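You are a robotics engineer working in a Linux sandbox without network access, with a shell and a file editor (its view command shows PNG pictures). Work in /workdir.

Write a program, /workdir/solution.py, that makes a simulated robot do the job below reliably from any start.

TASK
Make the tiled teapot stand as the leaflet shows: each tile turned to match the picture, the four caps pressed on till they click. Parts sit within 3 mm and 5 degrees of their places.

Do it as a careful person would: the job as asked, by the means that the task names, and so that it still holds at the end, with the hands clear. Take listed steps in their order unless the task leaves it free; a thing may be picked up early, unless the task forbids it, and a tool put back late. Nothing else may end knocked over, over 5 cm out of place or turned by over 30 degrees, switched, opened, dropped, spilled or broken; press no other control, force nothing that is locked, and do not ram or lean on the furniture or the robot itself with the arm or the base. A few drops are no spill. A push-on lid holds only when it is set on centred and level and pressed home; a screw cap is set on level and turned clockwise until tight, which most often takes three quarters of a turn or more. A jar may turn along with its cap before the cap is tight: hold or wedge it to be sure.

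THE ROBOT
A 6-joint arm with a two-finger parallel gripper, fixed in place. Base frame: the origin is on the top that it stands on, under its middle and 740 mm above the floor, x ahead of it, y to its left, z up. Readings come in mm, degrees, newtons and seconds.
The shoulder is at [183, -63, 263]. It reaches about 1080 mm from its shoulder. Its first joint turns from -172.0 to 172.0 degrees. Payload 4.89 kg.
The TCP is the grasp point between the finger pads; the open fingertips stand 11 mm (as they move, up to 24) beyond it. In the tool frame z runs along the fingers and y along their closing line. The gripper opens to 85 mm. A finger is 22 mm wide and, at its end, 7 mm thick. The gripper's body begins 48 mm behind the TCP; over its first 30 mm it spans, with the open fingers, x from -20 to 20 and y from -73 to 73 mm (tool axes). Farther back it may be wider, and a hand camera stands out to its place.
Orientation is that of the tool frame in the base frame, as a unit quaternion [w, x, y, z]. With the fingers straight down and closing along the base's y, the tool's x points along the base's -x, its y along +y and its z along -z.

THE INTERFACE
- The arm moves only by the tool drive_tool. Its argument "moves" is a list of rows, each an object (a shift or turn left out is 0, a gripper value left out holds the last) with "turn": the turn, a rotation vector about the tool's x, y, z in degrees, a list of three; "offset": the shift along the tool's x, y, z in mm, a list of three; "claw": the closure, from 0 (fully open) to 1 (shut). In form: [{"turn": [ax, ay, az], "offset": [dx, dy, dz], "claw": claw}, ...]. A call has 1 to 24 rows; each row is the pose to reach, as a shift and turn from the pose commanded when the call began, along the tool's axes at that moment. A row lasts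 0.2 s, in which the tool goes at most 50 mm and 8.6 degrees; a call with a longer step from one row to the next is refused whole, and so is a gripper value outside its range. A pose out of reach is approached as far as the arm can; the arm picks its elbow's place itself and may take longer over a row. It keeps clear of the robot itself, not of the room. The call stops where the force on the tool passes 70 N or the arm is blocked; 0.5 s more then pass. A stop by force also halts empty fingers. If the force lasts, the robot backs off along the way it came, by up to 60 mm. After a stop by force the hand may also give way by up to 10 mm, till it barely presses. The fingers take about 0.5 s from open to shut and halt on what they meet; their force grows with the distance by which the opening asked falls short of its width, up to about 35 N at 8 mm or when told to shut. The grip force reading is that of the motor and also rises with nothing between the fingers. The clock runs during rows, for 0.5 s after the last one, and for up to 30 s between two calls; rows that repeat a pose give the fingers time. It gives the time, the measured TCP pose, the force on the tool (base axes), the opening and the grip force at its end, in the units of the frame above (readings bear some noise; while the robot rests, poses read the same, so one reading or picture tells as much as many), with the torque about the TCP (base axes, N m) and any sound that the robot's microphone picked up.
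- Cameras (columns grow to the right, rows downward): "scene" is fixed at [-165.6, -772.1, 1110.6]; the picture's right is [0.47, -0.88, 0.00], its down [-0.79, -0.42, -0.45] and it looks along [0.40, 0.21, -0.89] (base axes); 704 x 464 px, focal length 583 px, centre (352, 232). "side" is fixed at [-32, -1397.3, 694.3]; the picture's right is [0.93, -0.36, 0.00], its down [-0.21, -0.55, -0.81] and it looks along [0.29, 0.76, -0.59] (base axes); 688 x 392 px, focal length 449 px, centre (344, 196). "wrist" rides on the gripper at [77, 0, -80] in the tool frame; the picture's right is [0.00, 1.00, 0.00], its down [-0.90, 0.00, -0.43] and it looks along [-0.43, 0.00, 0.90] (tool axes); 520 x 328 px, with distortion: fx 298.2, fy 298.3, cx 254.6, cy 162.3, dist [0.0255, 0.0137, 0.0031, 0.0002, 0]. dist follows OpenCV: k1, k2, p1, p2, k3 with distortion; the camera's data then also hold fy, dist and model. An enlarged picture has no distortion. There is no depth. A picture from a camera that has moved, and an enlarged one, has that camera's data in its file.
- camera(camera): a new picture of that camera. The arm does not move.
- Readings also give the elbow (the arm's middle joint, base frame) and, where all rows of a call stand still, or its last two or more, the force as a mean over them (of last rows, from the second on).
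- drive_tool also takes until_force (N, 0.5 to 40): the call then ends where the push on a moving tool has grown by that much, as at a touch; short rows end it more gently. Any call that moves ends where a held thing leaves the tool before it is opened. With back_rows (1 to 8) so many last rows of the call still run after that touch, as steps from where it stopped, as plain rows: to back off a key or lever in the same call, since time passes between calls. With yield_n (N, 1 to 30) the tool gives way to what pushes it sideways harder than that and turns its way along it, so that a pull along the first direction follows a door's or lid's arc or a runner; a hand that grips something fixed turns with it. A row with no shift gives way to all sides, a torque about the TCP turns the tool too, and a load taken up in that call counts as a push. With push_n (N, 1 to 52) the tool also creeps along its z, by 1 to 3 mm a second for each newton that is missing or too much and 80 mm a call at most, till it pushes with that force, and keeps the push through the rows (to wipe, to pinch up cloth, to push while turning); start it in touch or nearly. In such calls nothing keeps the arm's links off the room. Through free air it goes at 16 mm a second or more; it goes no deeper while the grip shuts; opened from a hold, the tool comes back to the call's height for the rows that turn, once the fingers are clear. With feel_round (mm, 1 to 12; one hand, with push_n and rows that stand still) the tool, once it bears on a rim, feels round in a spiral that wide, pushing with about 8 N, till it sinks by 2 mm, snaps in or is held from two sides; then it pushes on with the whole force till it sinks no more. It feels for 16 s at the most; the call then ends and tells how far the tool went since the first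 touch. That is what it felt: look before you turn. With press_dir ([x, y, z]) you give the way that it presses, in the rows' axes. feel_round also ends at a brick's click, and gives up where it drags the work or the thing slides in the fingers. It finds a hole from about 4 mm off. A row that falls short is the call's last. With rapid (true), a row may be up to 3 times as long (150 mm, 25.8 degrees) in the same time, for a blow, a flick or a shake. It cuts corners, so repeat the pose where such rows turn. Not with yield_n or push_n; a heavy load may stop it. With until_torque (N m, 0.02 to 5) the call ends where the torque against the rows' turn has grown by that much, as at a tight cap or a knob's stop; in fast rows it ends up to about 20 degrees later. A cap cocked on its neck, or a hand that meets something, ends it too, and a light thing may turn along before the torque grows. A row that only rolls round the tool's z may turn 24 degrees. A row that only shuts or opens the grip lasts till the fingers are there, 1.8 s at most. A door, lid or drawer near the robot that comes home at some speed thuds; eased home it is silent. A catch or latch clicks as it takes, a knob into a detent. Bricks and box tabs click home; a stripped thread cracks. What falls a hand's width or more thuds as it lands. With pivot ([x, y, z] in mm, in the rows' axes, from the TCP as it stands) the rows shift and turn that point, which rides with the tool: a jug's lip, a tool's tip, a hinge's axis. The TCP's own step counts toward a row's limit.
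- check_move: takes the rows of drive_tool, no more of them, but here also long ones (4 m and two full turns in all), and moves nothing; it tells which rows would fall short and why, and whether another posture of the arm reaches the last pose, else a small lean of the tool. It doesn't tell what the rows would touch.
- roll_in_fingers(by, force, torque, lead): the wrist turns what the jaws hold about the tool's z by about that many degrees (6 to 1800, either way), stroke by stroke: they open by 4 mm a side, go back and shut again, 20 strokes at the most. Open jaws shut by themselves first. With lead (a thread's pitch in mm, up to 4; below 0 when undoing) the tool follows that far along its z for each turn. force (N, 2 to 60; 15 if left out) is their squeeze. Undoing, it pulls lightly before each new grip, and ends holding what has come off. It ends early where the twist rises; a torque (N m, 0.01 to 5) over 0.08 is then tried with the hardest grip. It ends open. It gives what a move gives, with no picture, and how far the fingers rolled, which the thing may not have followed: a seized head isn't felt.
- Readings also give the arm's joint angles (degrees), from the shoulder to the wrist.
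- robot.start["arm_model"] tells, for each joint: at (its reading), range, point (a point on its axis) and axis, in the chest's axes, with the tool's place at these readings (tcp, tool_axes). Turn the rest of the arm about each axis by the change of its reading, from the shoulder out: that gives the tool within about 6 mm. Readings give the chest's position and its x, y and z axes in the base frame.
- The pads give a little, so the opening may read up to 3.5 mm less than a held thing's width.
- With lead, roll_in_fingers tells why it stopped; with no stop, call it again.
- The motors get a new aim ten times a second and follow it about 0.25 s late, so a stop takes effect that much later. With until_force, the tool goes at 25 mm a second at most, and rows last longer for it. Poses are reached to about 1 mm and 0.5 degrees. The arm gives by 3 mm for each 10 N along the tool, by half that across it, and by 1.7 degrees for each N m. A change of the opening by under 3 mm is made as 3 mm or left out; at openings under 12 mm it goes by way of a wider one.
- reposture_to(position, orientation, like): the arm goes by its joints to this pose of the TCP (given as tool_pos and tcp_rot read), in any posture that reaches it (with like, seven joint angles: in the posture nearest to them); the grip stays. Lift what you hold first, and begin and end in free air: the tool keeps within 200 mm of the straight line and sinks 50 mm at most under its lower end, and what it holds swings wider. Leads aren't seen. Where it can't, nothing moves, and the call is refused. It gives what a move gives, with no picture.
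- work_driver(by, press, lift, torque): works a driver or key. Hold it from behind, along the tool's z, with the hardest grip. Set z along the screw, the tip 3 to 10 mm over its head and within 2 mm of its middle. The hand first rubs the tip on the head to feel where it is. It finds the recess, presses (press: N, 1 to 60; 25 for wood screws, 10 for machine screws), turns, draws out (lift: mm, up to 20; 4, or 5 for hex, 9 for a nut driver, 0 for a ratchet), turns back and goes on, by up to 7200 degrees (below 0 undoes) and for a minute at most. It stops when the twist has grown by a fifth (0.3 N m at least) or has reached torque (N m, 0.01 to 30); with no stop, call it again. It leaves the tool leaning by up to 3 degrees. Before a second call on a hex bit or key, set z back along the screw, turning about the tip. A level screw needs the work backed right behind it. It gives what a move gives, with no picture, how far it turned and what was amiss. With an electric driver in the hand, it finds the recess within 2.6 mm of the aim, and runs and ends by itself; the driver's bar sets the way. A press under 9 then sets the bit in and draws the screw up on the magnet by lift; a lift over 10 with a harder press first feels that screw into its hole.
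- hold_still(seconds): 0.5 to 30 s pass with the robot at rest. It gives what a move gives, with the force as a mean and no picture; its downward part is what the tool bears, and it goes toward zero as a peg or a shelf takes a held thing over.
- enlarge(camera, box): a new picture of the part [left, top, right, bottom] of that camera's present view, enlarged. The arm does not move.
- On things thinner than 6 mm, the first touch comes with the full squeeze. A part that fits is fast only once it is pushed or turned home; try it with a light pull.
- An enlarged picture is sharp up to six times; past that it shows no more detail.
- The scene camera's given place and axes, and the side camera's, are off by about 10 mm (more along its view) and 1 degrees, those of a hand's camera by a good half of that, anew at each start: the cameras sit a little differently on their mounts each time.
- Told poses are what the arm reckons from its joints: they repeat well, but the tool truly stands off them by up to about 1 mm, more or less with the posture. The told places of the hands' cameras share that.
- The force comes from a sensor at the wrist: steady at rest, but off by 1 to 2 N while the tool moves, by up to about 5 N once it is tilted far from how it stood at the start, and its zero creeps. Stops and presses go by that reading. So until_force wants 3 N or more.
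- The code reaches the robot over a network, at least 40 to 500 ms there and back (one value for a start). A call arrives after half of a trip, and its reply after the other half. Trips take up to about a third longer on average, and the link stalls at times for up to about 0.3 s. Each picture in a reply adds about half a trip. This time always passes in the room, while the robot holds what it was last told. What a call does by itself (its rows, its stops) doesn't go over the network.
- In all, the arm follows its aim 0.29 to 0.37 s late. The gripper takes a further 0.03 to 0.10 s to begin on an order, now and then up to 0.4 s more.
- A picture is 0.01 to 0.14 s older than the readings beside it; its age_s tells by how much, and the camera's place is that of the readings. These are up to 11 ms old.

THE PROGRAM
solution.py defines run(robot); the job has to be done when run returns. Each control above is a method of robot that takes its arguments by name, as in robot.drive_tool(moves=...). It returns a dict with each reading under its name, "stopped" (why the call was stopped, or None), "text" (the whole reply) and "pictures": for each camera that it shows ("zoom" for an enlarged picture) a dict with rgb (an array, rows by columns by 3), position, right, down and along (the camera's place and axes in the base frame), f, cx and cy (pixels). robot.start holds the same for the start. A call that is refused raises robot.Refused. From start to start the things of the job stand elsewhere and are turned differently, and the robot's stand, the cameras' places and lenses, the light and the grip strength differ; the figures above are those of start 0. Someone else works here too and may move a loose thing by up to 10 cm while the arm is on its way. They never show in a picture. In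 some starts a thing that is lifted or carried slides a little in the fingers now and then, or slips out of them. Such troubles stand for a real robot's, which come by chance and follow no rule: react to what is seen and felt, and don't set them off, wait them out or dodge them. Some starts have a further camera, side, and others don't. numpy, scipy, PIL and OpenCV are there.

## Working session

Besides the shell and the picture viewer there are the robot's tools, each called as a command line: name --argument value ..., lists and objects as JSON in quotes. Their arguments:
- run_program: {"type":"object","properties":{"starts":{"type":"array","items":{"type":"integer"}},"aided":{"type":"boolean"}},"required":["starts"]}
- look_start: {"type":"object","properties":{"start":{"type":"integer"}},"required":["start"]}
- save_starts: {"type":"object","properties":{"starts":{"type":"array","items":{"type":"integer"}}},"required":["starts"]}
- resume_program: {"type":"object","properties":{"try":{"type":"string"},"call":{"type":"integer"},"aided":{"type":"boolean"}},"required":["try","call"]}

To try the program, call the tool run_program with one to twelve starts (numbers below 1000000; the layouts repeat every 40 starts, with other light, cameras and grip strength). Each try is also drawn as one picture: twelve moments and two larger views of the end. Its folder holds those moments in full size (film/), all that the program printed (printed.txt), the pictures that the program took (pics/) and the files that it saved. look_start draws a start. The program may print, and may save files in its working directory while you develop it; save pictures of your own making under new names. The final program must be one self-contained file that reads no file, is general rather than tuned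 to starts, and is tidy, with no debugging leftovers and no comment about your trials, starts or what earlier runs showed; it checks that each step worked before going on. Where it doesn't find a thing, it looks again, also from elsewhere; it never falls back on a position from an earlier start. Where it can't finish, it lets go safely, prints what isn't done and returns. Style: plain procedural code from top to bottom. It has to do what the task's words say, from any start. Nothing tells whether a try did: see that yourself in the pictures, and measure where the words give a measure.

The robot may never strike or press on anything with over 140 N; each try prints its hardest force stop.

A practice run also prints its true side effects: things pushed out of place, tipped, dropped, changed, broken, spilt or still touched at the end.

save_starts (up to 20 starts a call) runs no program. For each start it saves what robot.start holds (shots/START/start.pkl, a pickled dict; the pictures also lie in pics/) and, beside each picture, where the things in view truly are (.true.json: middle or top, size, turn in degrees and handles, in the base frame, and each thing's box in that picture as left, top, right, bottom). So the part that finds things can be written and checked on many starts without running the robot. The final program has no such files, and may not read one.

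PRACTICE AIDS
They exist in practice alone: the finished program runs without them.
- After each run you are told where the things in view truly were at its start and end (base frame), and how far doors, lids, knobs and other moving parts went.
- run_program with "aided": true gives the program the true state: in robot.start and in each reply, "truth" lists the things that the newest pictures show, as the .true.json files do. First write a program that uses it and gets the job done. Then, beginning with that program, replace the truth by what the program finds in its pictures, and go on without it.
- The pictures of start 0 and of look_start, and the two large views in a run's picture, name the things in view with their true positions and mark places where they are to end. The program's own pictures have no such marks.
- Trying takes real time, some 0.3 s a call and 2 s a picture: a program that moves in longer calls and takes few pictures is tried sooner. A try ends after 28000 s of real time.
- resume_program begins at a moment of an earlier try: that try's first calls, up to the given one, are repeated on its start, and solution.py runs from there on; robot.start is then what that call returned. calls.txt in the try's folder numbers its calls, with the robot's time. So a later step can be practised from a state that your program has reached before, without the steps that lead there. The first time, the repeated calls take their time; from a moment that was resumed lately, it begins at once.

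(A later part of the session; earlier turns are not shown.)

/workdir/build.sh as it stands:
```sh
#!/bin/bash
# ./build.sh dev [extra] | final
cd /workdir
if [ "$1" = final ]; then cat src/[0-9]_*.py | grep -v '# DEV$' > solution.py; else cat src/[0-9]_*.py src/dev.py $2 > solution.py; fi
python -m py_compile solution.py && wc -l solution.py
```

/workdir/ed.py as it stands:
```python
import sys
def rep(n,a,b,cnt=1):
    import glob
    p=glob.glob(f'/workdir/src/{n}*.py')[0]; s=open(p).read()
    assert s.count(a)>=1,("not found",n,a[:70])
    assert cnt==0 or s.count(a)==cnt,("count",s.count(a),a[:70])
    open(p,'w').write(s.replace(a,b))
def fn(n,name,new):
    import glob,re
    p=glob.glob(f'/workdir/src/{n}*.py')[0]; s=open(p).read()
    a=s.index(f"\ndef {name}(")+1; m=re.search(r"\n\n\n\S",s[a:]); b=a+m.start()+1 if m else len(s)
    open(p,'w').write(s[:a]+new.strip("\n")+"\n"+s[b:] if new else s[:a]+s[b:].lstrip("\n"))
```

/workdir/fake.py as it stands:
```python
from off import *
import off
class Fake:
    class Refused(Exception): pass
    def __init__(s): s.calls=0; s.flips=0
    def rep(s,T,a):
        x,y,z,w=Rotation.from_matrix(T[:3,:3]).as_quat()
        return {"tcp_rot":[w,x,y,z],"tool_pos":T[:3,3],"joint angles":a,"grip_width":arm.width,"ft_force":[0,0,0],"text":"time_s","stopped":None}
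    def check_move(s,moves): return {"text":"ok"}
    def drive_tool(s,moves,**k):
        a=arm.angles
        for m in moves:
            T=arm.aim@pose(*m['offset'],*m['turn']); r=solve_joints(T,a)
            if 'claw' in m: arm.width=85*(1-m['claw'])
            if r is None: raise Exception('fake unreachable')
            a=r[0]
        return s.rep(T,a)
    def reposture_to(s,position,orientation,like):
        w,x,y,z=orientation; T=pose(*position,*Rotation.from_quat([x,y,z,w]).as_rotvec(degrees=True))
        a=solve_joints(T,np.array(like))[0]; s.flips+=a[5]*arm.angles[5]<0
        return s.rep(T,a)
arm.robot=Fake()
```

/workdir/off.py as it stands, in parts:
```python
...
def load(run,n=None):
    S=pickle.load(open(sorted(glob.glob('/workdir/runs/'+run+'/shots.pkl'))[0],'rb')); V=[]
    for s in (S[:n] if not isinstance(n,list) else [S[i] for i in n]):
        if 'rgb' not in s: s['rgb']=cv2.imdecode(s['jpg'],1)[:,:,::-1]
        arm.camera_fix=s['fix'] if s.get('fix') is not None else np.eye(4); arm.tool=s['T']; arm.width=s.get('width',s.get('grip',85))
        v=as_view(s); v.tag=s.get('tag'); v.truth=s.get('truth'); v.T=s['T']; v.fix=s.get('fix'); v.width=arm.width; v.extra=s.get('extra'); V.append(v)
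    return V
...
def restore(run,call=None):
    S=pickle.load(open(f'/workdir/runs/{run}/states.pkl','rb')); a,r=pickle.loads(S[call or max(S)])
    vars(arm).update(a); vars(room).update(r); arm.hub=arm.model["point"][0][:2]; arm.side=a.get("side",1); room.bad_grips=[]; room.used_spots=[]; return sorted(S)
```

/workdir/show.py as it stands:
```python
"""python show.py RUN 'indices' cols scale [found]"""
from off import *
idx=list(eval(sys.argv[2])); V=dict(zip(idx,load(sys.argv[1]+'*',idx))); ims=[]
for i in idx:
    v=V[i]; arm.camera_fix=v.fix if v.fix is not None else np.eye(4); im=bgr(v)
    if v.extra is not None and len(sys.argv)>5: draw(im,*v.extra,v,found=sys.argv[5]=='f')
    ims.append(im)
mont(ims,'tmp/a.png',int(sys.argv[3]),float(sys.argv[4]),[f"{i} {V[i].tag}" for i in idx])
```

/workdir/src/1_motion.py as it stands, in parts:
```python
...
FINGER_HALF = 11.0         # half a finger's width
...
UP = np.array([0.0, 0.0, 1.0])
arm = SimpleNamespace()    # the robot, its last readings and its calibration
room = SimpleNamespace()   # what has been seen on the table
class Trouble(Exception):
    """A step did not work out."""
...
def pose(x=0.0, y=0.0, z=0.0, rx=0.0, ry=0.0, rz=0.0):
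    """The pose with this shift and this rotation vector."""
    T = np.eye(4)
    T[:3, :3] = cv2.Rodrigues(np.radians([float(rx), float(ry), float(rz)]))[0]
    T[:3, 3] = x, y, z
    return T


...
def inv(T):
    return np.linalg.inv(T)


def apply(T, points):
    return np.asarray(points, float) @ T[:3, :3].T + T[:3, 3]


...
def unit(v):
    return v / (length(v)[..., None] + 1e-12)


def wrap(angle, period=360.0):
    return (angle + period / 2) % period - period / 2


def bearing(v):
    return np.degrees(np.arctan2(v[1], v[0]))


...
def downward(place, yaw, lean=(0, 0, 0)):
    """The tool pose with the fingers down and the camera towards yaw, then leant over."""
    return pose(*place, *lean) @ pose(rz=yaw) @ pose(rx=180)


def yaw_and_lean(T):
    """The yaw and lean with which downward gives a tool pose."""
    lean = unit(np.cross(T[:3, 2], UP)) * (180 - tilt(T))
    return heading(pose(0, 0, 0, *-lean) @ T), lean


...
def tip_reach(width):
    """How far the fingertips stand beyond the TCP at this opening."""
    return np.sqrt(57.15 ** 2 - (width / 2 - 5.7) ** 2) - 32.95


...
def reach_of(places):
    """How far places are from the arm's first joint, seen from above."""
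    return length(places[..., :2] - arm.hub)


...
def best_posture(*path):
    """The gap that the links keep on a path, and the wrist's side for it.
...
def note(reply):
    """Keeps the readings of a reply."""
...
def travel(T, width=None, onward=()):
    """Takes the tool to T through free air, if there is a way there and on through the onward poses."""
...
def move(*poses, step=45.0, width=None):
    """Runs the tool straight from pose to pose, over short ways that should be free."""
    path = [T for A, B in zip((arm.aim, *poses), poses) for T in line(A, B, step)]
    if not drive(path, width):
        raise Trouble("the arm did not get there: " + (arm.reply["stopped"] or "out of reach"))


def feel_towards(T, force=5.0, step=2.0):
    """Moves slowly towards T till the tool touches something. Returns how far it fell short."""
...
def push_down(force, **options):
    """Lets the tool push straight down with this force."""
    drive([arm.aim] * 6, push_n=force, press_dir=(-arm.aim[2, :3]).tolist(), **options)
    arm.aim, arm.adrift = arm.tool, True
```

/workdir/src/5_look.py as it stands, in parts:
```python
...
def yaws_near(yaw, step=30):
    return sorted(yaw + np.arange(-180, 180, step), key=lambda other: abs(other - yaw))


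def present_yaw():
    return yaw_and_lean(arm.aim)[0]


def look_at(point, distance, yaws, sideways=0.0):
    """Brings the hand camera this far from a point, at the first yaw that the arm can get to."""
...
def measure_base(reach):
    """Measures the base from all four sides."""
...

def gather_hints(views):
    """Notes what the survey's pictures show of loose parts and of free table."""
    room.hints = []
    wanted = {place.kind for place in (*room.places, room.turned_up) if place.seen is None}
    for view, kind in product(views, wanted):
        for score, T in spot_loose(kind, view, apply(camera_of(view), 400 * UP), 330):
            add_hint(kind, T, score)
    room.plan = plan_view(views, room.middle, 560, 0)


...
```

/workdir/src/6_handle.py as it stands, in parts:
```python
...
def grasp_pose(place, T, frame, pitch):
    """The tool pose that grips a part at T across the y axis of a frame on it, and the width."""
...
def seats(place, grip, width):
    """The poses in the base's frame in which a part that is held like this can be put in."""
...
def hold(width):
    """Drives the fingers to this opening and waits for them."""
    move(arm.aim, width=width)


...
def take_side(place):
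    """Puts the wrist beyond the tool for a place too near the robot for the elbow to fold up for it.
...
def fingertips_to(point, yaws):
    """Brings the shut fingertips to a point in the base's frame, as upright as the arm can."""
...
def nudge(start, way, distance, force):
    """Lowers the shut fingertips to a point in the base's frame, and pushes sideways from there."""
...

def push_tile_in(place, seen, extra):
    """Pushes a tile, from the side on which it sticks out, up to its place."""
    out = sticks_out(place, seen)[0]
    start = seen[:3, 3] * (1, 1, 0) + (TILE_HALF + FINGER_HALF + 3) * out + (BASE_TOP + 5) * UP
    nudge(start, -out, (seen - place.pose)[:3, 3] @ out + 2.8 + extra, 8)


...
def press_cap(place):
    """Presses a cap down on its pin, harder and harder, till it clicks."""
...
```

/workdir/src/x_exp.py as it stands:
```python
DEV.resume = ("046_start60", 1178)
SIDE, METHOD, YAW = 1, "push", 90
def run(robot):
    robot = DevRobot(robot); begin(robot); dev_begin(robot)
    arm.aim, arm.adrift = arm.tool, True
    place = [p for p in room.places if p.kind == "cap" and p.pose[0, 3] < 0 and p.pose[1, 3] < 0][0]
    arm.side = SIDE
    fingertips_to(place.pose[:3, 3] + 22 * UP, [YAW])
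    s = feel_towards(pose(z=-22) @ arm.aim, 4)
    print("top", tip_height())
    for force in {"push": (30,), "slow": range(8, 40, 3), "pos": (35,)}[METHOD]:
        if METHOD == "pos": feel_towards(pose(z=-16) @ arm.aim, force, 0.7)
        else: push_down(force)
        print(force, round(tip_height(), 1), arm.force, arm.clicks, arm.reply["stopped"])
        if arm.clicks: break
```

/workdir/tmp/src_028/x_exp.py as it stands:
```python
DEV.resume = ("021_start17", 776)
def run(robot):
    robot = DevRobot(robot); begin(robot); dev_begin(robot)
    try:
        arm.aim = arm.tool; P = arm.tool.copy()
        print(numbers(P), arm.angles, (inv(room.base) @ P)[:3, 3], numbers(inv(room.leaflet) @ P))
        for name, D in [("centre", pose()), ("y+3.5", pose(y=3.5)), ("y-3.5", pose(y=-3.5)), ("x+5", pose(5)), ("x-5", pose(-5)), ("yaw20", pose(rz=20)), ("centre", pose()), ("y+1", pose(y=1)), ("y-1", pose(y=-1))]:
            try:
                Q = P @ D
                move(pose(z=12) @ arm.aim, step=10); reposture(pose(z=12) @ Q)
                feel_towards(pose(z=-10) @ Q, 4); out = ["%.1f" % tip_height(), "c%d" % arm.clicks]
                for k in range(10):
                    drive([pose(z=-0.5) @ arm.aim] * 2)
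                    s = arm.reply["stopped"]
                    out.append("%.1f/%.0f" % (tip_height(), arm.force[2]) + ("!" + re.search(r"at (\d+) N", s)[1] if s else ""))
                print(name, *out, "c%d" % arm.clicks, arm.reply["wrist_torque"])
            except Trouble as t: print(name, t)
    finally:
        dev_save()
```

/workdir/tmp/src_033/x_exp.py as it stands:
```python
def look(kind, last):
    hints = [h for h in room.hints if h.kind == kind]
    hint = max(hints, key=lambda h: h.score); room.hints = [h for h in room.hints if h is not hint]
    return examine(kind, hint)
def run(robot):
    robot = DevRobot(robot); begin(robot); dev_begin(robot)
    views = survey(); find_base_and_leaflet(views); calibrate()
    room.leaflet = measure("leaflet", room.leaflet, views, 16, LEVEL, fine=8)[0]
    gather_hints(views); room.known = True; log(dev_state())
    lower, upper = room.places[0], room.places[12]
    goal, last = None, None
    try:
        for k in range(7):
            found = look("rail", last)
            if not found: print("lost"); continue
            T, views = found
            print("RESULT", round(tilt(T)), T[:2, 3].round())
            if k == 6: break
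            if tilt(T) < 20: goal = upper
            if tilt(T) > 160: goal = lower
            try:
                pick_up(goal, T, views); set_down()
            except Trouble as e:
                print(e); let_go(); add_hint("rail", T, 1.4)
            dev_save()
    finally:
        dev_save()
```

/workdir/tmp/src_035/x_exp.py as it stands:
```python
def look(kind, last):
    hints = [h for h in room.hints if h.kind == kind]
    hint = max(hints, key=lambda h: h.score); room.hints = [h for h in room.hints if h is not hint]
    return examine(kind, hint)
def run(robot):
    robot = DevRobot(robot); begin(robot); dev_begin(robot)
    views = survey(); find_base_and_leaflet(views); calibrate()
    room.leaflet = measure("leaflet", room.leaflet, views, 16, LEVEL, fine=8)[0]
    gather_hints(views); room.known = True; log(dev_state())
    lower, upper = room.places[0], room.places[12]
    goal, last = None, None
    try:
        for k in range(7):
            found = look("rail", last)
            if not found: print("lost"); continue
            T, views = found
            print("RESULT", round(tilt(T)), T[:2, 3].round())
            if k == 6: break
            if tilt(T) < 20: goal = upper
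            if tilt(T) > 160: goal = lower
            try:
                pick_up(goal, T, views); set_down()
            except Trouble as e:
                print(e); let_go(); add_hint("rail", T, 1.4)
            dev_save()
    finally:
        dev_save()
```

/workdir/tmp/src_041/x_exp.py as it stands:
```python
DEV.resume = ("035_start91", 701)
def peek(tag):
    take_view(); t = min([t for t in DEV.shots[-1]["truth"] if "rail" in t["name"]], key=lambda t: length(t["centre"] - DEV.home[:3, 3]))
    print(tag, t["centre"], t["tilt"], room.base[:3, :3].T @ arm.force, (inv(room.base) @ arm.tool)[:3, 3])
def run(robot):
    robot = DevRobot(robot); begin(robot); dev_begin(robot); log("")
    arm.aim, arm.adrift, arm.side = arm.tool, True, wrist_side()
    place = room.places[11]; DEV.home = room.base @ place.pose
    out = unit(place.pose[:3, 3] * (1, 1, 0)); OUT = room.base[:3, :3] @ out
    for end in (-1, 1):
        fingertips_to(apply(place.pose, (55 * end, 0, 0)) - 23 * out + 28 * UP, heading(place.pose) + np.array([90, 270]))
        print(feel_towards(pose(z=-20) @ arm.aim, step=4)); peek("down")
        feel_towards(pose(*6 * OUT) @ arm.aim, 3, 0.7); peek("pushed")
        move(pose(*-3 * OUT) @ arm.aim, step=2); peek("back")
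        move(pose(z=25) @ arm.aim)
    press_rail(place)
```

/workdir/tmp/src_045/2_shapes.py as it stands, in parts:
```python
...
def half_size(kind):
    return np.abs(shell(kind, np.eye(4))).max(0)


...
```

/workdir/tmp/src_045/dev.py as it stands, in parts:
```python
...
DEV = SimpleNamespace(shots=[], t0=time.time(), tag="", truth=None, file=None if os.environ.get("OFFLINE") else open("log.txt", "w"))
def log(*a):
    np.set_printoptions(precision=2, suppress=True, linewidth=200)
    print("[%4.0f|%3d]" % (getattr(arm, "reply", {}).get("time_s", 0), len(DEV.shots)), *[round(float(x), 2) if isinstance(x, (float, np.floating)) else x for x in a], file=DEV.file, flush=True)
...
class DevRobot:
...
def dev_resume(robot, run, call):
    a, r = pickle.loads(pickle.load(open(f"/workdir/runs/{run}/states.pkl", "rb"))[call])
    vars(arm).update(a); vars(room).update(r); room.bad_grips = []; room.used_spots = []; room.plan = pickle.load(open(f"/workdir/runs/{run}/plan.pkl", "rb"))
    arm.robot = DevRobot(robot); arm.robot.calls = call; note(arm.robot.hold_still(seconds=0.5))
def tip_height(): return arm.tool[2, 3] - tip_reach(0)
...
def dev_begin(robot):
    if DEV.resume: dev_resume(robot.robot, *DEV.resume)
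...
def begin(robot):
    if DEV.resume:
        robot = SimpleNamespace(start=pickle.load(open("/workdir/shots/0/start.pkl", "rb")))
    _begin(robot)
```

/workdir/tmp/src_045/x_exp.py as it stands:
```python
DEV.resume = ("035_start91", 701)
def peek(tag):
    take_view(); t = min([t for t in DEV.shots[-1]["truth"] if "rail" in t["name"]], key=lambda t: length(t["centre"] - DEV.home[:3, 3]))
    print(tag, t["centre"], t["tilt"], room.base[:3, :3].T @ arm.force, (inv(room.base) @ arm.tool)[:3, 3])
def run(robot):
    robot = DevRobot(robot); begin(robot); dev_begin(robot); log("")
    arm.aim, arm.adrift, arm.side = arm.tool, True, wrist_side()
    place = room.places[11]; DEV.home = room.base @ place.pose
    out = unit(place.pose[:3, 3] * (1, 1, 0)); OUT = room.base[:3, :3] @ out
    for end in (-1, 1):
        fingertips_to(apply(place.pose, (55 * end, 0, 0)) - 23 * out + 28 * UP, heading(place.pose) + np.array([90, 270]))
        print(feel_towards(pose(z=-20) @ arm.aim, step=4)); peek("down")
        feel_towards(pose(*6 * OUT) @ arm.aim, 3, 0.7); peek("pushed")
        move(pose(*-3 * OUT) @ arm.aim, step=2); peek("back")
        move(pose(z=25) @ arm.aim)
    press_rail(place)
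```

resume_program --try "046_start60" --call 1173

```text
start 60: the program ran to its end; ended at 1906 s after 6 calls; force stops 1, the hardest at 70 N; side effects: ts cap0 is still touched; picture: runs/048_start60/film.png
truly, at the start (base frame, mm): slate base middle [383.0, 41.0, 18.0], turned -45.0 degrees; flower tile middle [235.0, 183.0, 16.0], turned -113.0 degrees; border tile middle [44.0, 385.0, 7.0], turned 118.0 degrees; corner tile middle [254.0, 311.0, 16.0], turned -47.0 degrees; border tile middle [127.0, 354.0, 16.0], turned 115.0 degrees; corner tile middle [127.0, 184.0, 16.0], turned 47.0 degrees; border tile middle [351.0, 215.0, 14.0], turned -93.0 degrees; corner tile middle [175.0, 284.0, 16.0], turned 117.0 degrees; border tile middle [200.0, 397.0, 16.0], turned -175.0 degrees; corner tile middle [188.0, 123.0, 16.0], turned -133.0 degrees; frame rail middle [570.0, -186.0, 16.0], turned -40.0 degrees; frame rail middle [603.0, -146.0, 16.0], turned -40.0 degrees; frame rail middle [640.0, -103.0, 16.0], turned -40.0 degrees; frame rail middle [673.0, -63.0, 16.0], turned -40.0 degrees; corner cap middle [392.0, -217.0, 6.0], turned -118.0 degrees; corner cap middle [468.0, -256.0, 6.0], turned 150.0 degrees
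truly, at the end (base frame, mm): slate base middle [382.0, 41.0, 18.0], turned -45.0 degrees; flower tile middle [382.0, 41.0, 21.0], turned -135.0 degrees; border tile middle [416.0, 7.0, 21.0], turned 45.0 degrees; corner tile middle [383.0, -27.0, 21.0], turned 45.0 degrees; border tile middle [416.0, 75.0, 21.0], turned 136.0 degrees; corner tile middle [450.0, 41.0, 21.0], turned 135.0 degrees; border tile middle [348.0, 7.0, 21.0], turned -45.0 degrees; corner tile middle [382.0, 109.0, 21.0], turned -135.0 degrees; border tile middle [347.0, 75.0, 21.0], turned -135.0 degrees; corner tile middle [314.0, 40.0, 21.0], turned -45.0 degrees; frame rail middle [324.0, 98.0, 21.0], turned -135.0 degrees; frame rail middle [441.0, -17.0, 21.0], turned 45.0 degrees; frame rail middle [440.0, 99.0, 21.0], turned -45.0 degrees; frame rail middle [325.0, -18.0, 21.0], turned -45.0 degrees; corner cap middle [383.0, -76.0, 35.0], turned 98.0 degrees; corner cap middle [468.0, -256.0, 6.0], turned 150.0 degrees
top 42.48496241098579
30 41.3 [ 0.  -0.4  0.7] 1 stopped in row 3: the force on the tool passed its limit at 70 N (the readings are from after the stop); the commanded pose is now the measured one
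```

```bash
cd /workdir && sed -i 's/^SIDE, METHOD, YAW = .*/SIDE, METHOD, YAW = 1, "slow", 90/' src/x_exp.py && ./build.sh dev src/x_exp.py
```

```text
1939 solution.py
```

resume_program --try "046_start60" --call 1173

```text
start 60: the program ran to its end; ended at 1907 s after 6 calls; force stops 0; side effects: ts cap0 is still touched; picture: runs/049_start60/film.png
truly, at the start (base frame, mm): slate base middle [383.0, 41.0, 18.0], turned -45.0 degrees; flower tile middle [235.0, 183.0, 16.0], turned -113.0 degrees; border tile middle [44.0, 385.0, 7.0], turned 118.0 degrees; corner tile middle [254.0, 311.0, 16.0], turned -47.0 degrees; border tile middle [127.0, 354.0, 16.0], turned 115.0 degrees; corner tile middle [127.0, 184.0, 16.0], turned 47.0 degrees; border tile middle [351.0, 215.0, 14.0], turned -93.0 degrees; corner tile middle [175.0, 284.0, 16.0], turned 117.0 degrees; border tile middle [200.0, 397.0, 16.0], turned -175.0 degrees; corner tile middle [188.0, 123.0, 16.0], turned -133.0 degrees; frame rail middle [570.0, -186.0, 16.0], turned -40.0 degrees; frame rail middle [603.0, -146.0, 16.0], turned -40.0 degrees; frame rail middle [640.0, -103.0, 16.0], turned -40.0 degrees; frame rail middle [673.0, -63.0, 16.0], turned -40.0 degrees; corner cap middle [392.0, -217.0, 6.0], turned -118.0 degrees; corner cap middle [468.0, -256.0, 6.0], turned 150.0 degrees
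truly, at the end (base frame, mm): slate base middle [382.0, 41.0, 18.0], turned -45.0 degrees; flower tile middle [382.0, 41.0, 21.0], turned -135.0 degrees; border tile middle [416.0, 7.0, 21.0], turned 45.0 degrees; corner tile middle [383.0, -27.0, 21.0], turned 45.0 degrees; border tile middle [416.0, 75.0, 21.0], turned 136.0 degrees; corner tile middle [450.0, 41.0, 21.0], turned 135.0 degrees; border tile middle [348.0, 7.0, 21.0], turned -45.0 degrees; corner tile middle [314.0, 40.0, 21.0], turned -45.0 degrees; frame rail middle [324.0, 98.0, 21.0], turned -135.0 degrees; frame rail middle [441.0, -17.0, 21.0], turned 45.0 degrees; frame rail middle [440.0, 99.0, 21.0], turned -45.0 degrees; frame rail middle [325.0, -18.0, 21.0], turned -45.0 degrees; corner cap middle [383.0, -76.0, 35.0], turned 98.0 degrees; corner cap middle [468.0, -256.0, 6.0], turned 150.0 degrees; corner cap middle [266.0, 40.0, 35.0], turned -23.0 degrees; frame parts board middle [602.0, -148.0, 5.0], turned -40.0 degrees
top 42.284962410985784
8 40.9 [ 5.2 -1.9  9.9] 1 None
```

```bash
cd /workdir && sed -i 's/^SIDE, METHOD, YAW = .*/SIDE, METHOD, YAW = -1, "push", 90/' src/x_exp.py && ./build.sh dev src/x_exp.py
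```

```text
1939 solution.py
```

resume_program --try "046_start60" --call 1173

```text
start 60: the program ran to its end; ended at 1917 s after 9 calls; force stops 0; side effects: ts cap0 is still touched; picture: runs/050_start60/film.png
truly, at the start (base frame, mm): slate base middle [383.0, 41.0, 18.0], turned -45.0 degrees; flower tile middle [235.0, 183.0, 16.0], turned -113.0 degrees; border tile middle [44.0, 385.0, 7.0], turned 118.0 degrees; corner tile middle [254.0, 311.0, 16.0], turned -47.0 degrees; border tile middle [127.0, 354.0, 16.0], turned 115.0 degrees; corner tile middle [127.0, 184.0, 16.0], turned 47.0 degrees; border tile middle [351.0, 215.0, 14.0], turned -93.0 degrees; corner tile middle [175.0, 284.0, 16.0], turned 117.0 degrees; border tile middle [200.0, 397.0, 16.0], turned -175.0 degrees; corner tile middle [188.0, 123.0, 16.0], turned -133.0 degrees; frame rail middle [570.0, -186.0, 16.0], turned -40.0 degrees; frame rail middle [603.0, -146.0, 16.0], turned -40.0 degrees; frame rail middle [640.0, -103.0, 16.0], turned -40.0 degrees; frame rail middle [673.0, -63.0, 16.0], turned -40.0 degrees; corner cap middle [392.0, -217.0, 6.0], turned -118.0 degrees; corner cap middle [468.0, -256.0, 6.0], turned 150.0 degrees
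truly, at the end (base frame, mm): slate base middle [382.0, 41.0, 18.0], turned -45.0 degrees; flower tile middle [382.0, 41.0, 21.0], turned -135.0 degrees; border tile middle [416.0, 7.0, 21.0], turned 45.0 degrees; corner tile middle [383.0, -27.0, 21.0], turned 45.0 degrees; border tile middle [416.0, 75.0, 21.0], turned 136.0 degrees; corner tile middle [450.0, 41.0, 21.0], turned 135.0 degrees; border tile middle [348.0, 7.0, 21.0], turned -45.0 degrees; corner tile middle [314.0, 40.0, 21.0], turned -45.0 degrees; frame rail middle [324.0, 98.0, 21.0], turned -135.0 degrees; frame rail middle [441.0, -17.0, 21.0], turned 45.0 degrees; frame rail middle [440.0, 99.0, 21.0], turned -45.0 degrees; frame rail middle [325.0, -18.0, 21.0], turned -45.0 degrees; corner cap middle [383.0, -76.0, 35.0], turned 98.0 degrees; corner cap middle [468.0, -256.0, 6.0], turned 150.0 degrees; frame parts board middle [602.0, -148.0, 5.0], turned -40.0 degrees; tile board middle [191.0, 248.0, 5.0], turned -45.0 degrees
top 42.38496241098578
30 40.9 [ 0.2  0.3 30.8] 1 None
```

```bash
cd /workdir && cat > t21.py <<'E'
from fake import *
for run in ('046_start60','046_start61','046_start62','046_start69','043_start22','043_start29','041_start91','041_start97','035_start85','035_start87','027_start7'):
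    try: restore(run)
    except Exception as e: print(run,e); continue
    arm.held=None; out=[]
    for place in [p for p in room.places if p.kind=='cap']:
        r=reach_of(apply(room.base, place.pose[:3, 3]))
        if r<290: continue
        res=[]
        for arm.side in (1,-1):
            T=pose(500,-100,6); g,w=grasp_pose(place,T,T,0); grip=inv(g)@T; arm.width=w
            S=list(seats(place,grip,w)); P=room.base@S[0]@inv(grip) if S else None
            res.append((len(S),S and round(best_posture(pose(z=60)@P,P)[0]), S and round(wrap(yaw_and_lean(P)[0]-bearing((room.base - room.base @ place.pose)[:2, 3])))))
        out.append((round(r),res))
    print(run,sorted(out))
E
python t21.py
```

```text
046_start60 [(332, [(22, 53, 0), (22, 101, 0)]), (357, [(23, 81, 0), (23, 104, 0)]), (440, [(23, 104, 0), (23, 39, 0)])]
046_start61 [(358, [(23, 82, 0), (23, 104, 0)]), (396, [(23, 102, 0), (23, 102, 0)]), (474, [(22, 104, 0), (22, 77, 0)])]
046_start62 [(333, [(23, 54, 0), (23, 103, 0)]), (389, [(23, 103, 0), (23, 91, 0)]), (456, [(22, 104, 0), (22, 77, 15)])]
046_start69 [(370, [(22, 95, 0), (22, 74, 0)])]
043_start22 [(296, [(23, 13, 0), (23, 101, 0)]), (320, [(23, 39, 0), (23, 104, 0)]), (401, [(23, 104, 0), (23, 50, 0)])]
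043_start29 [(319, [(22, 39, 0), (22, 104, 0)]), (393, [(23, 104, 0), (23, 39, 0)])]
041_start91 [(348, [(23, 71, 0), (23, 101, 0)]), (389, [(22, 104, 0), (22, 104, 0)]), (465, [(22, 104, 0), (22, 81, 15)])]
041_start97 [(337, [(23, 59, 0), (23, 104, 0)]), (389, [(22, 104, 0), (22, 78, 15)])]
035_start85 [(367, [(23, 92, 0), (23, 102, 0)]), (394, [(23, 104, 0), (23, 93, 0)]), (478, [(23, 104, 0), (23, 29, 0)])]
035_start87 [(359, [(22, 83, 0), (22, 101, 0)]), (377, [(23, 100, 0), (23, 104, 0)]), (465, [(23, 103, 0), (23, 41, 0)])]
027_start7 [(299, [(23, 17, 0), (23, 104, 0)]), (337, [(22, 59, 0), (22, 101, 0)]), (412, [(23, 102, 0), (23, 102, 0)])]
```

```bash
cd /workdir && python - <<'E'
from ed import *
fn(6, "take_side", '''def take_side(place):
    """Puts the wrist beyond the tool for a place near the robot, for which the elbow would have to fold up far.

    Folded up, the arm also bounces when it presses a cap. Its small errors change with the side,
    so the base is then measured anew.
    """
    near = 375 if place.kind == "cap" else 295 + half_size(place.kind)[0]
    side = 1 if reach_of(apply(room.base, place.pose[:3, 3])) > near else -1
    if side != arm.side:
        arm.side = side
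        measure_base(4)
''')
fn(6, "press_cap", '''def press_cap(place):
    """Presses a cap down on its pin, harder and harder, till it has clicked."""
    for _ in range(2):
        fingertips_to(place.pose[:3, 3] + 22 * UP, range(0, 360, 45))
        if not 3.8 < feel_towards(pose(z=-22) @ arm.aim, 4) < 12:
            raise Trouble("the cap is not felt on its pin")
        log("cap top", tip_height(), arm.force)  # DEV
        for force in (30, 42, 52):
            push_down(force)
            log("pressed", force, tip_height(), arm.force)  # DEV
            if arm.clicks:
                break
        move(pose(z=45) @ arm.aim, step=10)
        if arm.clicks:
            return
    raise Trouble("the cap does not click")
''')
E
grep "=====" runs/046_start64/log.txt | tail -5
cat > src/x_exp.py <<'E'
DEV.resume = ("046_start64", CALL)
def run(robot):
    robot = DevRobot(robot); begin(robot); dev_begin(robot)
    place = [p for p in room.places if p.kind == "cap"][1]
    arm.clicks = 1
    press_cap(place); print(arm.clicks)
    look_at(room.middle, 400, yaws_near(present_yaw()))
E
```

```text
[ 827|144] ===== cap [82. 82.] call 610
[ 877|152] ===== cap [-82.  82.] call 645
[ 945|160] ===== cap [-82. -82.] call 677
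[1048|176] ===== cap [ 82. -82.] call 746
[1145|192] ===== None None call 812
```

```bash
cd /workdir && sed -i 's/CALL/677/' src/x_exp.py && ./build.sh dev src/x_exp.py
```

```text
1932 solution.py
```

resume_program --try "046_start64" --call 677

```text
start 64: the program ran to its end; ended at 959 s after 10 calls; force stops 0; side effects: none; picture: runs/051_start64/film.png
truly, at the start (base frame, mm): slate base middle [315.0, -530.0, 18.0], turned -87.0 degrees; flower tile middle [328.0, -360.0, 16.0], turned -20.0 degrees; border tile middle [220.0, -174.0, 16.0], turned -2.0 degrees; corner tile middle [389.0, -221.0, 16.0], turned 73.0 degrees; border tile middle [310.0, -174.0, 16.0], turned -86.0 degrees; corner tile middle [220.0, -260.0, 16.0], turned 2.0 degrees; border tile middle [416.0, -307.0, 16.0], turned 67.0 degrees; corner tile middle [310.0, -260.0, 16.0], turned 88.0 degrees; border tile middle [429.0, -141.0, 16.0], turned -171.0 degrees; corner tile middle [220.0, -346.0, 16.0], turned -178.0 degrees; frame rail middle [262.0, -837.0, 16.0], turned -89.0 degrees; frame rail middle [314.0, -837.0, 16.0], turned -89.0 degrees; frame rail middle [371.0, -836.0, 16.0], turned -89.0 degrees; frame rail middle [423.0, -836.0, 16.0], turned -89.0 degrees; corner cap middle [248.0, -985.0, 6.0], turned -1.0 degrees; corner cap middle [176.0, -916.0, 15.0], turned -31.0 degrees
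truly, at the end (base frame, mm): slate base middle [315.0, -530.0, 18.0], turned -87.0 degrees; flower tile middle [314.0, -530.0, 21.0], turned 2.0 degrees; border tile middle [317.0, -579.0, 21.0], turned 3.0 degrees; corner tile middle [360.0, -479.0, 21.0], turned -177.0 degrees; border tile middle [363.0, -527.0, 21.0], turned 93.0 degrees; corner tile middle [269.0, -580.0, 21.0], turned 3.0 degrees; border tile middle [266.0, -532.0, 21.0], turned -87.0 degrees; corner tile middle [264.0, -483.0, 21.0], turned -87.0 degrees; border tile middle [312.0, -482.0, 21.0], turned -177.0 degrees; corner tile middle [365.0, -576.0, 21.0], turned 93.0 degrees; frame rail middle [318.0, -612.0, 21.0], turned -177.0 degrees; frame rail middle [310.0, -448.0, 21.0], turned -177.0 degrees; frame rail middle [397.0, -526.0, 21.0], turned -87.0 degrees; frame rail middle [232.0, -534.0, 21.0], turned -87.0 degrees; corner cap middle [248.0, -985.0, 6.0], turned -1.0 degrees; corner cap middle [229.0, -452.0, 36.0], turned -163.0 degrees
1
```

```bash
cd /workdir && cat runs/051_start64/log.txt; grep -h "cap top" runs/0[3-4]*/log.txt | awk '{for(i=1;i<=NF;i++) if($i=="top") print $(i+1)}' | sort -n | (head -8; echo; tail -5)
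```

```text
[ 948|  0] anchor [-0.41 -0.75  3.32  0.15  0.07  0.  ]
[ 952|  0] cap top 41.68 [-0.7  0.6  0.7]
[ 953|  0] pressed 30 41.48 [-1.5  8.9 30.3]
[ 958|  0] anchor [ 0.45 -0.3  10.49 -0.04 -0.11 -0.  ]
41.28
41.38
41.48
41.58
41.58
41.58
41.68
41.78
```

```bash
cd /workdir && cat > src/x_exp.py <<'E'
DEV.resume = ("046_start64", 677)
def run(robot):
    robot = DevRobot(robot); begin(robot); dev_begin(robot)
    place = [p for p in room.places if p.kind == "cap"][1]
    def pull(place, force):
        T = downward(apply(room.base, place.pose[:3, 3]) + (tip_reach(16) - 3) * UP, present_yaw())
        travel(pose(z=30) @ T, 26, [T]); move(T, T, step=5); hold(2); print("gripped", arm.width, arm.force, arm.tool[2, 3])
        for k in range(force):
            move(pose(z=0.8) @ arm.aim); note(robot.hold_still(seconds=0.5)); print("  up", round(arm.tool[2, 3], 1), arm.force, arm.clicks, [l for l in arm.reply["text"].split("\n") if "heard" in l])
        move(T, T, step=2); hold(26); move(pose(z=40) @ T)
    fingertips_to(place.pose[:3, 3] + 22 * UP, range(0, 360, 45))
    feel_towards(pose(z=-22) @ arm.aim, 4)
    for force in (30, 42, 52):
        push_down(force); print("pressed", force, round(tip_height(), 1), arm.force, arm.clicks)
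    move(pose(z=45) @ arm.aim, step=10)
    pull(place, 6)
    pull([p for p in room.places if p.kind == "cap"][0], 6)
    look_at(room.middle, 400, yaws_near(present_yaw()))
E
./build.sh dev src/x_exp.py
```

```text
1943 solution.py
```

resume_program --try "046_start64" --call 677

```text
start 64: the program ran to its end; ended at 1005 s after 50 calls; force stops 0; side effects: none; picture: runs/052_start64/film.png
truly, at the start (base frame, mm): slate base middle [315.0, -530.0, 18.0], turned -87.0 degrees; flower tile middle [328.0, -360.0, 16.0], turned -20.0 degrees; border tile middle [220.0, -174.0, 16.0], turned -2.0 degrees; corner tile middle [389.0, -221.0, 16.0], turned 73.0 degrees; border tile middle [310.0, -174.0, 16.0], turned -86.0 degrees; corner tile middle [220.0, -260.0, 16.0], turned 2.0 degrees; border tile middle [416.0, -307.0, 16.0], turned 67.0 degrees; corner tile middle [310.0, -260.0, 16.0], turned 88.0 degrees; border tile middle [429.0, -141.0, 16.0], turned -171.0 degrees; corner tile middle [220.0, -346.0, 16.0], turned -178.0 degrees; frame rail middle [262.0, -837.0, 16.0], turned -89.0 degrees; frame rail middle [314.0, -837.0, 16.0], turned -89.0 degrees; frame rail middle [371.0, -836.0, 16.0], turned -89.0 degrees; frame rail middle [423.0, -836.0, 16.0], turned -89.0 degrees; corner cap middle [248.0, -985.0, 6.0], turned -1.0 degrees; corner cap middle [176.0, -916.0, 15.0], turned -31.0 degrees
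truly, at the end (base frame, mm): slate base middle [314.0, -531.0, 18.0], turned -87.0 degrees; flower tile middle [314.0, -530.0, 21.0], turned 3.0 degrees; border tile middle [317.0, -579.0, 21.0], turned 3.0 degrees; corner tile middle [360.0, -479.0, 21.0], turned -177.0 degrees; border tile middle [363.0, -527.0, 21.0], turned 93.0 degrees; corner tile middle [269.0, -580.0, 21.0], turned 3.0 degrees; border tile middle [266.0, -532.0, 21.0], turned -87.0 degrees; corner tile middle [264.0, -484.0, 21.0], turned -87.0 degrees; border tile middle [312.0, -482.0, 21.0], turned -177.0 degrees; corner tile middle [365.0, -576.0, 21.0], turned 93.0 degrees; frame rail middle [318.0, -612.0, 21.0], turned -177.0 degrees; frame rail middle [310.0, -448.0, 21.0], turned -177.0 degrees; frame rail middle [396.0, -526.0, 21.0], turned -87.0 degrees; frame rail middle [232.0, -535.0, 21.0], turned -87.0 degrees; corner cap middle [248.0, -985.0, 6.0], turned -1.0 degrees; corner cap middle [228.0, -452.0, 36.0], turned -163.0 degrees
pressed 30 41.5 [-1.4  8.  27.4] 0
pressed 42 41.5 [-1.8 11.6 41.3] 0
pressed 52 41.4 [-2.2 14.8 52.4] 0
gripped 16.1 [1.3 1.6 0.7] 55.5
  up 55.5 [1.3 1.8 0.4] 0 []
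  up 55.5 [ 0.3  2.9 -1.2] 0 []
  up 55.5 [ 0.   2.5 -3.9] 0 []
  up 55.6 [-2.7  1.3 -8.9] 0 []
  up 55.6 [-3.   1.9 -9. ] 0 []
  up 56.6 [-0.3 -0.4 -9.8] 0 []
gripped 16.1 [-2.2 -0.7  0.2] 55.8
  up 55.8 [-2.5 -0.7  0.1] 0 []
  up 55.8 [-0.2  0.  -3. ] 0 []
  up 55.8 [ 0.1  0.1 -6.3] 0 []
  up 55.8 [-0.3  0.  -9.4] 0 []
  up 55.8 [ 0.   0.1 -9.7] 0 []
  up 56.7 [-0.6 -0.3 -9.9] 0 []
```

```bash
cd /workdir && cat runs/052_start64/log.txt; sed -n 244,253p runs/046_start64/log.txt; sed -n 668,678p runs/046_start64/calls.txt
```

```text
[ 948|  0] anchor [-0.41 -0.75  3.42  0.15  0.07  0.  ]
[ 961|  0] anchor [-0.59 -0.05 18.65 -0.25 -0.02 -0.  ]
[ 912|158] held [-0.01 -0.09  0.  ] [ 0.09  0.02 -0.03] at [ 0.03  0.02 20.55] q 1.0 w 16.1 
[ 916|159] base check [ 0.23 -0.2  -0.01] 0.98
[ 921|160] held [ 0.03 -0.05 -0.  ] [ 0.03 -0.02 -0.02] at [ 0.06  0.   20.53] q 1.0 w 16.1 
[ 923|160] lined up 0 [0.06 0.13 0.05 0.13]
[ 925|160] lowered [-0.11  0.38  7.97  0.08  0.14 -0.02] F [ 0.1 -0.6 -0.5] [-0.04, -0.06, 0.0]
[ 942|160]    !! the tool went since the first touch: [0.4, 0.4, 0.1]
[ 942|160] felt round [-0.29  0.72  2.17 -0.2  -0.09 -0.02] F [-2.1 -0.1  7.8] [-0.02, -0.12, 0.0]
[ 944|160]    !! heard: snap
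[ 945|160] ===== cap [-82. -82.] call 677
[ 950|160] anchor [-1.39 -1.27  2.07  0.08  0.09 -0.04]
668 915.7 s drive_tool
669 915.8 s enlarge
670 916.0 s check_move
671 921.1 s drive_tool
672 921.2 s enlarge
673 922.7 s drive_tool
674 924.6 s drive_tool
675 942.4 s drive_tool
676 943.9 s drive_tool
677 945.3 s drive_tool
678 945.7 s check_move
```

```bash
cd /workdir && python - <<'E'
from ed import *
rep(6, '''def push_tile_in(place, seen, extra):''', '''def draw_base_out():
    """Draws the base outward by its farthest pin if the nearest one is too close to the robot for the hand."""
    near, _, _, far = sorted((place for place in room.places if place.kind == "cap"),
                             key=lambda place: reach_of(apply(room.base, place.pose[:3, 3])))
    lack, way = 175 - reach_of(apply(room.base, near.pose[:3, 3])), unit((far.pose - near.pose)[:3, 3])
    if lack > 25:
        take_side(far)
        nudge(far.pose[:3, 3] - (FINGER_HALF + 11) * way - 5 * UP, way, 8 + min(lack, 45), 20)
        raise Trouble("the base stood too close to the robot, and has to be found anew")


def push_tile_in(place, seen, extra):''')
rep(7, '''        gather_hints(views)
        room.known = True''', '''        draw_base_out()
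        gather_hints(views)
        room.known = True''')
E
cat > src/x_exp.py <<'E'
DEV.resume = ("046_start69", 341)
def dev_begin(robot):
    dev_resume(robot.robot, *DEV.resume); room.known = False
    try: draw_base_out()
    except Trouble as t: print(t)
E
./build.sh dev src/x_exp.py
```

```text
1942 solution.py
```

resume_program --try "046_start69" --call 341

```text
start 69: the program ran to its end; ended at 1630 s after 1058 calls; force stops 0; side effects: none; picture: runs/053_start69/film.png
truly, at the start (base frame, mm): slate base middle [332.0, 70.0, 18.0], turned -38.0 degrees; flower tile middle [197.0, 236.0, 16.0], turned -102.0 degrees; border tile middle [0.0, 317.0, 16.0], turned 41.0 degrees; corner tile middle [190.0, 378.0, 16.0], turned -49.0 degrees; border tile middle [64.0, 406.0, 16.0], turned -46.0 degrees; corner tile middle [60.0, 254.0, 16.0], turned 45.0 degrees; border tile middle [241.0, 331.0, 16.0], turned 124.0 degrees; corner tile middle [106.0, 319.0, 16.0], turned -71.0 degrees; border tile middle [133.0, 495.0, 16.0], turned 102.0 degrees; corner tile middle [147.0, 175.0, 16.0], turned 121.0 degrees; frame rail middle [495.0, -127.0, 16.0], turned -45.0 degrees; frame rail middle [578.0, -145.0, 16.0], turned -49.0 degrees; frame rail middle [572.0, -50.0, 16.0], turned -45.0 degrees; frame rail middle [609.0, -13.0, 16.0], turned -45.0 degrees; corner cap middle [281.0, -169.0, 6.0], turned 171.0 degrees; corner cap middle [504.0, -322.0, 6.0], turned 124.0 degrees
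truly, at the end (base frame, mm): 
the base stood too close to the robot, and has to be found anew
The stand is finished.
```

```bash
cd /workdir && grep "=====\|TROUBLE\|pushed\|calibrated\|pressed\|!!" runs/053_start69/log.txt | cut -c1-150
```

```text
[ 324|  4] pushed 53 [-8.6 -1.2  1.5] [ 102.18 -101.63   53.4 ]
[ 376|  7]    !! out of reach, approached as far as the arm can: row 1 (row 1: the arm would meet the robot's body; short by 17.0 mm and 4.0 degrees)
[ 463| 28] calibrated [319.12  77.84   0.     0.     0.    52.18] 0.88 [-0.92 -2.64 -6.66 -0.05 -0.06  0.4 ] 12
[ 463| 28] calibrated [319.05  77.9    0.     0.     0.    52.16] 0.91 [-0.93 -2.72 -6.66 -0.05 -0.06  0.4 ] 4
[ 463| 28] ===== rail [  0. -82.] call 566
[ 566| 41] ===== rail [ 0. 82.] call 627
[ 635| 54] ===== flower tile [0. 0.] call 686
[ 664| 61] ===== border tile [ 0. 48.] call 714
[ 697| 68] ===== border tile [ -0. -48.] call 742
[ 728| 75] ===== border tile [48.  0.] call 771
[ 761| 82] ===== border tile [-48.   0.] call 801
[ 796| 89] ===== corner tile [48. 48.] call 832
[ 864| 96] pushed 20.79 [0.3 0.7 0.4] [82.74 48.51 43.  ]
[ 866| 97] ===== corner tile [-48.  48.] call 875
[ 907|104] pushed 21.15 [ 0.4 -0.5  0.7] [-81.39  45.55  43.5 ]
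[ 910|105] ===== corner tile [-48. -48.] call 913
[ 950|112] pushed 20.72 [-0.4 -0.5  0.7] [-83.43 -49.26  43.2 ]
[ 953|113] ===== corner tile [ 48. -48.] call 949
[1053|130] pushed 20.88 [1.  0.  0.6] [ 83.09 -48.78  43.  ]
[1056|131] ===== rail [-82.   0.] call 1027
[1151|146]    !! the tool went since the first touch: [0.1, 0.1, 0.0]
[1153|146] pushed out [ 0.9 -1.   4.8]
[1175|148] ===== rail [82.  0.] call 1103
[1193|152] pushed 3.6 [1.1 0.9 1.4] [83.72 47.6  42.9 ]
[1246|164] pushed out [-2.  -1.9  1. ]
[1265|166] ===== cap [82. 82.] call 1184
[1324|174]    !! the tool went since the first touch: [-0.3, 0.0, 0.0]
[1334|174]    !! heard: snap
[1334|174] pressed 30 40.78 [ 0.9  0.  31. ]
[1335|174] ===== cap [-82.  82.] call 1221
[1391|182]    !! the tool went since the first touch: [0.7, 0.0, -6.0] | stopped in row 6: it sank and bears again, or is held from two sides; the com
[1401|182]    !! heard: snap
[1401|182] pressed 30 40.88 [ 3.1 -1.4 30.7]
[1403|182] ===== cap [-82. -82.] call 1260
[1485|194]    !! the tool went since the first touch: [-0.3, 0.0, -0.3]
[1495|194]    !! heard: snap
[1495|194] pressed 30 40.68 [ 0.9 -0.3 29.4]
[1496|194] ===== cap [ 82. -82.] call 1318
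[1601|210]    !! the tool went since the first touch: [-0.2, -0.2, -3.2]
[1612|210]    !! heard: snap
[1612|210] pressed 30 40.78 [-6.9  0.8 31.7]
[1614|210] ===== None None call 1386
```

```bash
cd /workdir && cat > ends.py <<'E'
import sys,glob,cv2,numpy as np,pickle
ims=[]
for r in sys.argv[1:]:
    d=glob.glob(f'runs/{r}')[0]
    P=sorted(glob.glob(d+'/pics/*zoom*.png'),key=lambda p:int(p.split('/')[-1].split('_')[0]))
    try: im=cv2.imdecode(pickle.load(open(d+'/shots.pkl','rb'))[-1]['jpg'],1)
    except Exception: im=cv2.imread(P[-1]); print(r,len(P),P[-1])
    im=cv2.resize(im,(520,328)); cv2.putText(im,r,(5,18),0,0.6,(0,0,255),2); ims.append(im)
while len(ims)%3: ims.append(ims[0]*0)
cv2.imwrite('tmp/a.png',np.vstack([np.hstack(ims[i:i+3]) for i in range(0,len(ims),3)]))
E
python ends.py 046_start61 046_start62 046_start65 046_start66 046_start67 053_start69; ls runs/046_start61/pics | wc -l; ls runs/046_start61/pics | tail -4; ./lg 046_start65 1130 1400 150 | grep -v "placed .* tile"; grep -B6 "fingers missed" runs/046_start61/log.txt | cut -c1-150
```

```text
622
993_zoom.json
993_zoom.png
997_zoom.json
997_zoom.png
[1137|190] rail top 27.78 -0.22 [ 0. -1.4 2. ]
[1143|190] rail top 27.88 -0.12 [ 0. -1.6 1.5]
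[1146|191] base check [ 0.29 -0.09 -0.03] 0.99
[1151|192] placed rail [-0.15 0.15 -0. ] [0. 0. 0.01] q 1.0
[1151|192] ===== rail [82. 0.] call 777
[1154|193] base check [-0.01 0.04 -0.01] 0.93
[1169|196] examine rail [ 386.1 -801.71 16.45] 2.0 [(0.96, 14)]
[1171|198] -> [ 388.42 -790. 16.71] yaw 92.44 tilt 180.0 q 0.94 
[1171|198] plan cost 253.49 yaw -87.56 lean 0.0 stance [0. 0. 0.] True room 170.1
[1184|199] pregrasp [ 0.02 -0.44 0.57 0. 0.02 0.14] 0.74
[1189|199] gripped 17.9 of 18.0 force [-0.1 -1.3 1.2] [-0.25 0.27 0.12 -0.24 -0.25 0.17]
[1192|200] held [0.01 0.58 0.1 ] [ 0.14 0.08 -0.01] at [-16.15 0.08 25.62] q 0.74 w 17.9 
[1196|201] base check [ 0.17 0.36 -0.01] 0.95
[1198|202] held [ 0.01 -0.91 0.05] [-0.37 0.07 0.02] at [-16.52 0.15 25.65] q 0.84 w 17.9 
[1201|202] lined up 1 [-0.3 0.48 -0.02 0.43]
[1204|202] lowered [ 0.46 0. 0.37 -0.01 0.02 0.09] F [ 0. -1.6 1.1] [0.21, 0.0, 0.02]
[1205|202] pushed out [-1.7 -2.1 0.8]
[1213|202] rail top 27.68 -0.32 [-0.3 -1.3 1.6]
[1220|202] rail top 27.68 -0.32 [ 0.1 -1.8 1.5]
[1223|203] base check [-0.1 -0.1 0.02] 0.57
[1234|204] placed rail [0. 0. 0.] [-0. 0. -0.] q 0.0
[1238|205] placed rail [-0.1 0.04 0.02] [0. 0. 0.01] q 0.01
[1242|206] placed rail [-0.07 0.28 0.01] [ 0. -0. -0.] q 0.04
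[1242|206] TROUBLE the rail does not sit in its place
[1242|206] ===== rail [82. 0.] call 837
[1254|207] base check [-0.08 -0.1 0.01] 0.57
[1270|210] examine rail [ 415.91 -502.22 21. ] 3.0 [(0.78, 25)]
[1273|212] -> [ 412.55 -488.55 20.76] yaw 85.16 tilt 180.0 q 0.62 
[1273|212] plan cost 619.86 yaw -94.84 lean 0.0 stance [0. 0. 0.] True room 73.63
[1291|213] pregrasp [-1.46 2.9 -0.17 0.02 0.1 0.63] 0.35
[1291|213] TROUBLE the rail is no longer where it was seen
[1291|213] ===== rail [82. 0.] call 860
[1293|214] base check [-0.07 0.04 -0.04] 0.57
[1309|217] examine rail [ 412.55 -488.55 20.76] 2.0 [(0.77, 10)]
[1312|219] -> [ 415.25 -488.29 28.18] yaw 84.96 tilt 34.92 q 0.59 
[1325|220] examine rail [ 412.55 -488.55 20.76] 2.0 [(0.69, 40)]
[1328|222] -> [ 415.91 -502.22 32. ] yaw 84.69 tilt 179.37 q 0.73 
[1328|222] plan cost 317.93 yaw 84.69 lean 0.0 stance [0. 0. 0.] True room 71.46
[1334|223] pregrasp [ 0.63 0.83 -0.17 0.02 0.04 -0.06] 0.57
[1338|223] gripped 18.2 of 18.0 force [-6. -1.1 1.2] [-0.33 -2.2 0.61 0.4 -0.1 -0.04]
[1341|224] held [ 0.01 -0.08 0.13] [-0.27 0.11 -0. ] at [-16.56 0.11 24.37] q 0.92 w 17.9 
[1344|225] base check [ 1.03 0.03 -0.09] 0.97
[1377|230] held [ 0.01 -0.27 0.1 ] [-0.77 0.12 -0. ] at [-17.33 0.23 24.37] q 0.86 w 17.9 
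[1382|230] lined up 2 [-0.73 0.41 -0.76 0.42]
[1384|230] lowered [-0.09 0.25 -0.04 0.01 0.11 0.01] F [ 0.4 -1.4 0.8] [0.24, -0.04, -0.02]
[1385|230] pushed out [-2.3 -1.3 1.1]
[1393|230] rail top 27.58 -0.42 [-0.6 -1.3 2.3]
[1400|230] rail top 27.78 -0.22 [-0.3 -1.5 1.3]
[1727|272]    lies [(1, 0.8, 1), (179, 0.8, 1), (1, 0.8, 1), (1, 0.79, 1), (1, 0.79, 1), (1, 0.79, 1), (46, 0.44, 0)]
[1727|272]    bore 0.24 0.01 0.9
[1727|272]    -> [ 653.97 -335.09    6.  ] yaw 0.0 tilt 180.0 q 0.8 
[1727|272] plan cost 206.34 yaw -60.0 lean 50.0 stance [  0. -33.   0.] False room 214.03
[1745|273] pregrasp [-0.37  0.24 -0.4  -0.12  0.05 -0.04] 0.82
[1750|273] gripped 1.3 of 15.9 force [ 0.4 -0.7  0.9] [-0.23 -0.18 -0.35  0.13 -0.07  0.04]
[1752|273] TROUBLE the fingers missed the cap
```

View /workdir/tmp/a.png

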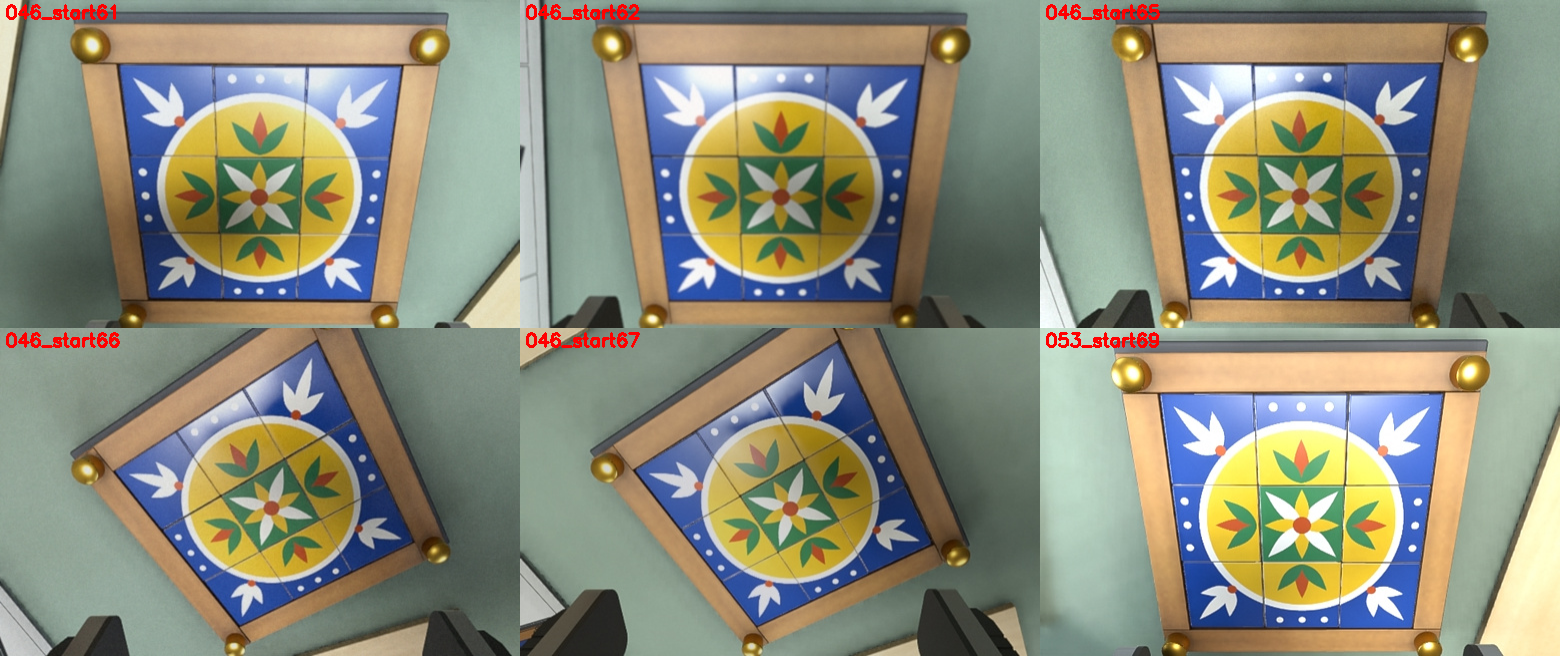

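```bash
cd /workdir && python show.py 046_start65 '[201,202,203,204,205,210,211,212,221]' 3 1 m
```

```text
(no output)
```

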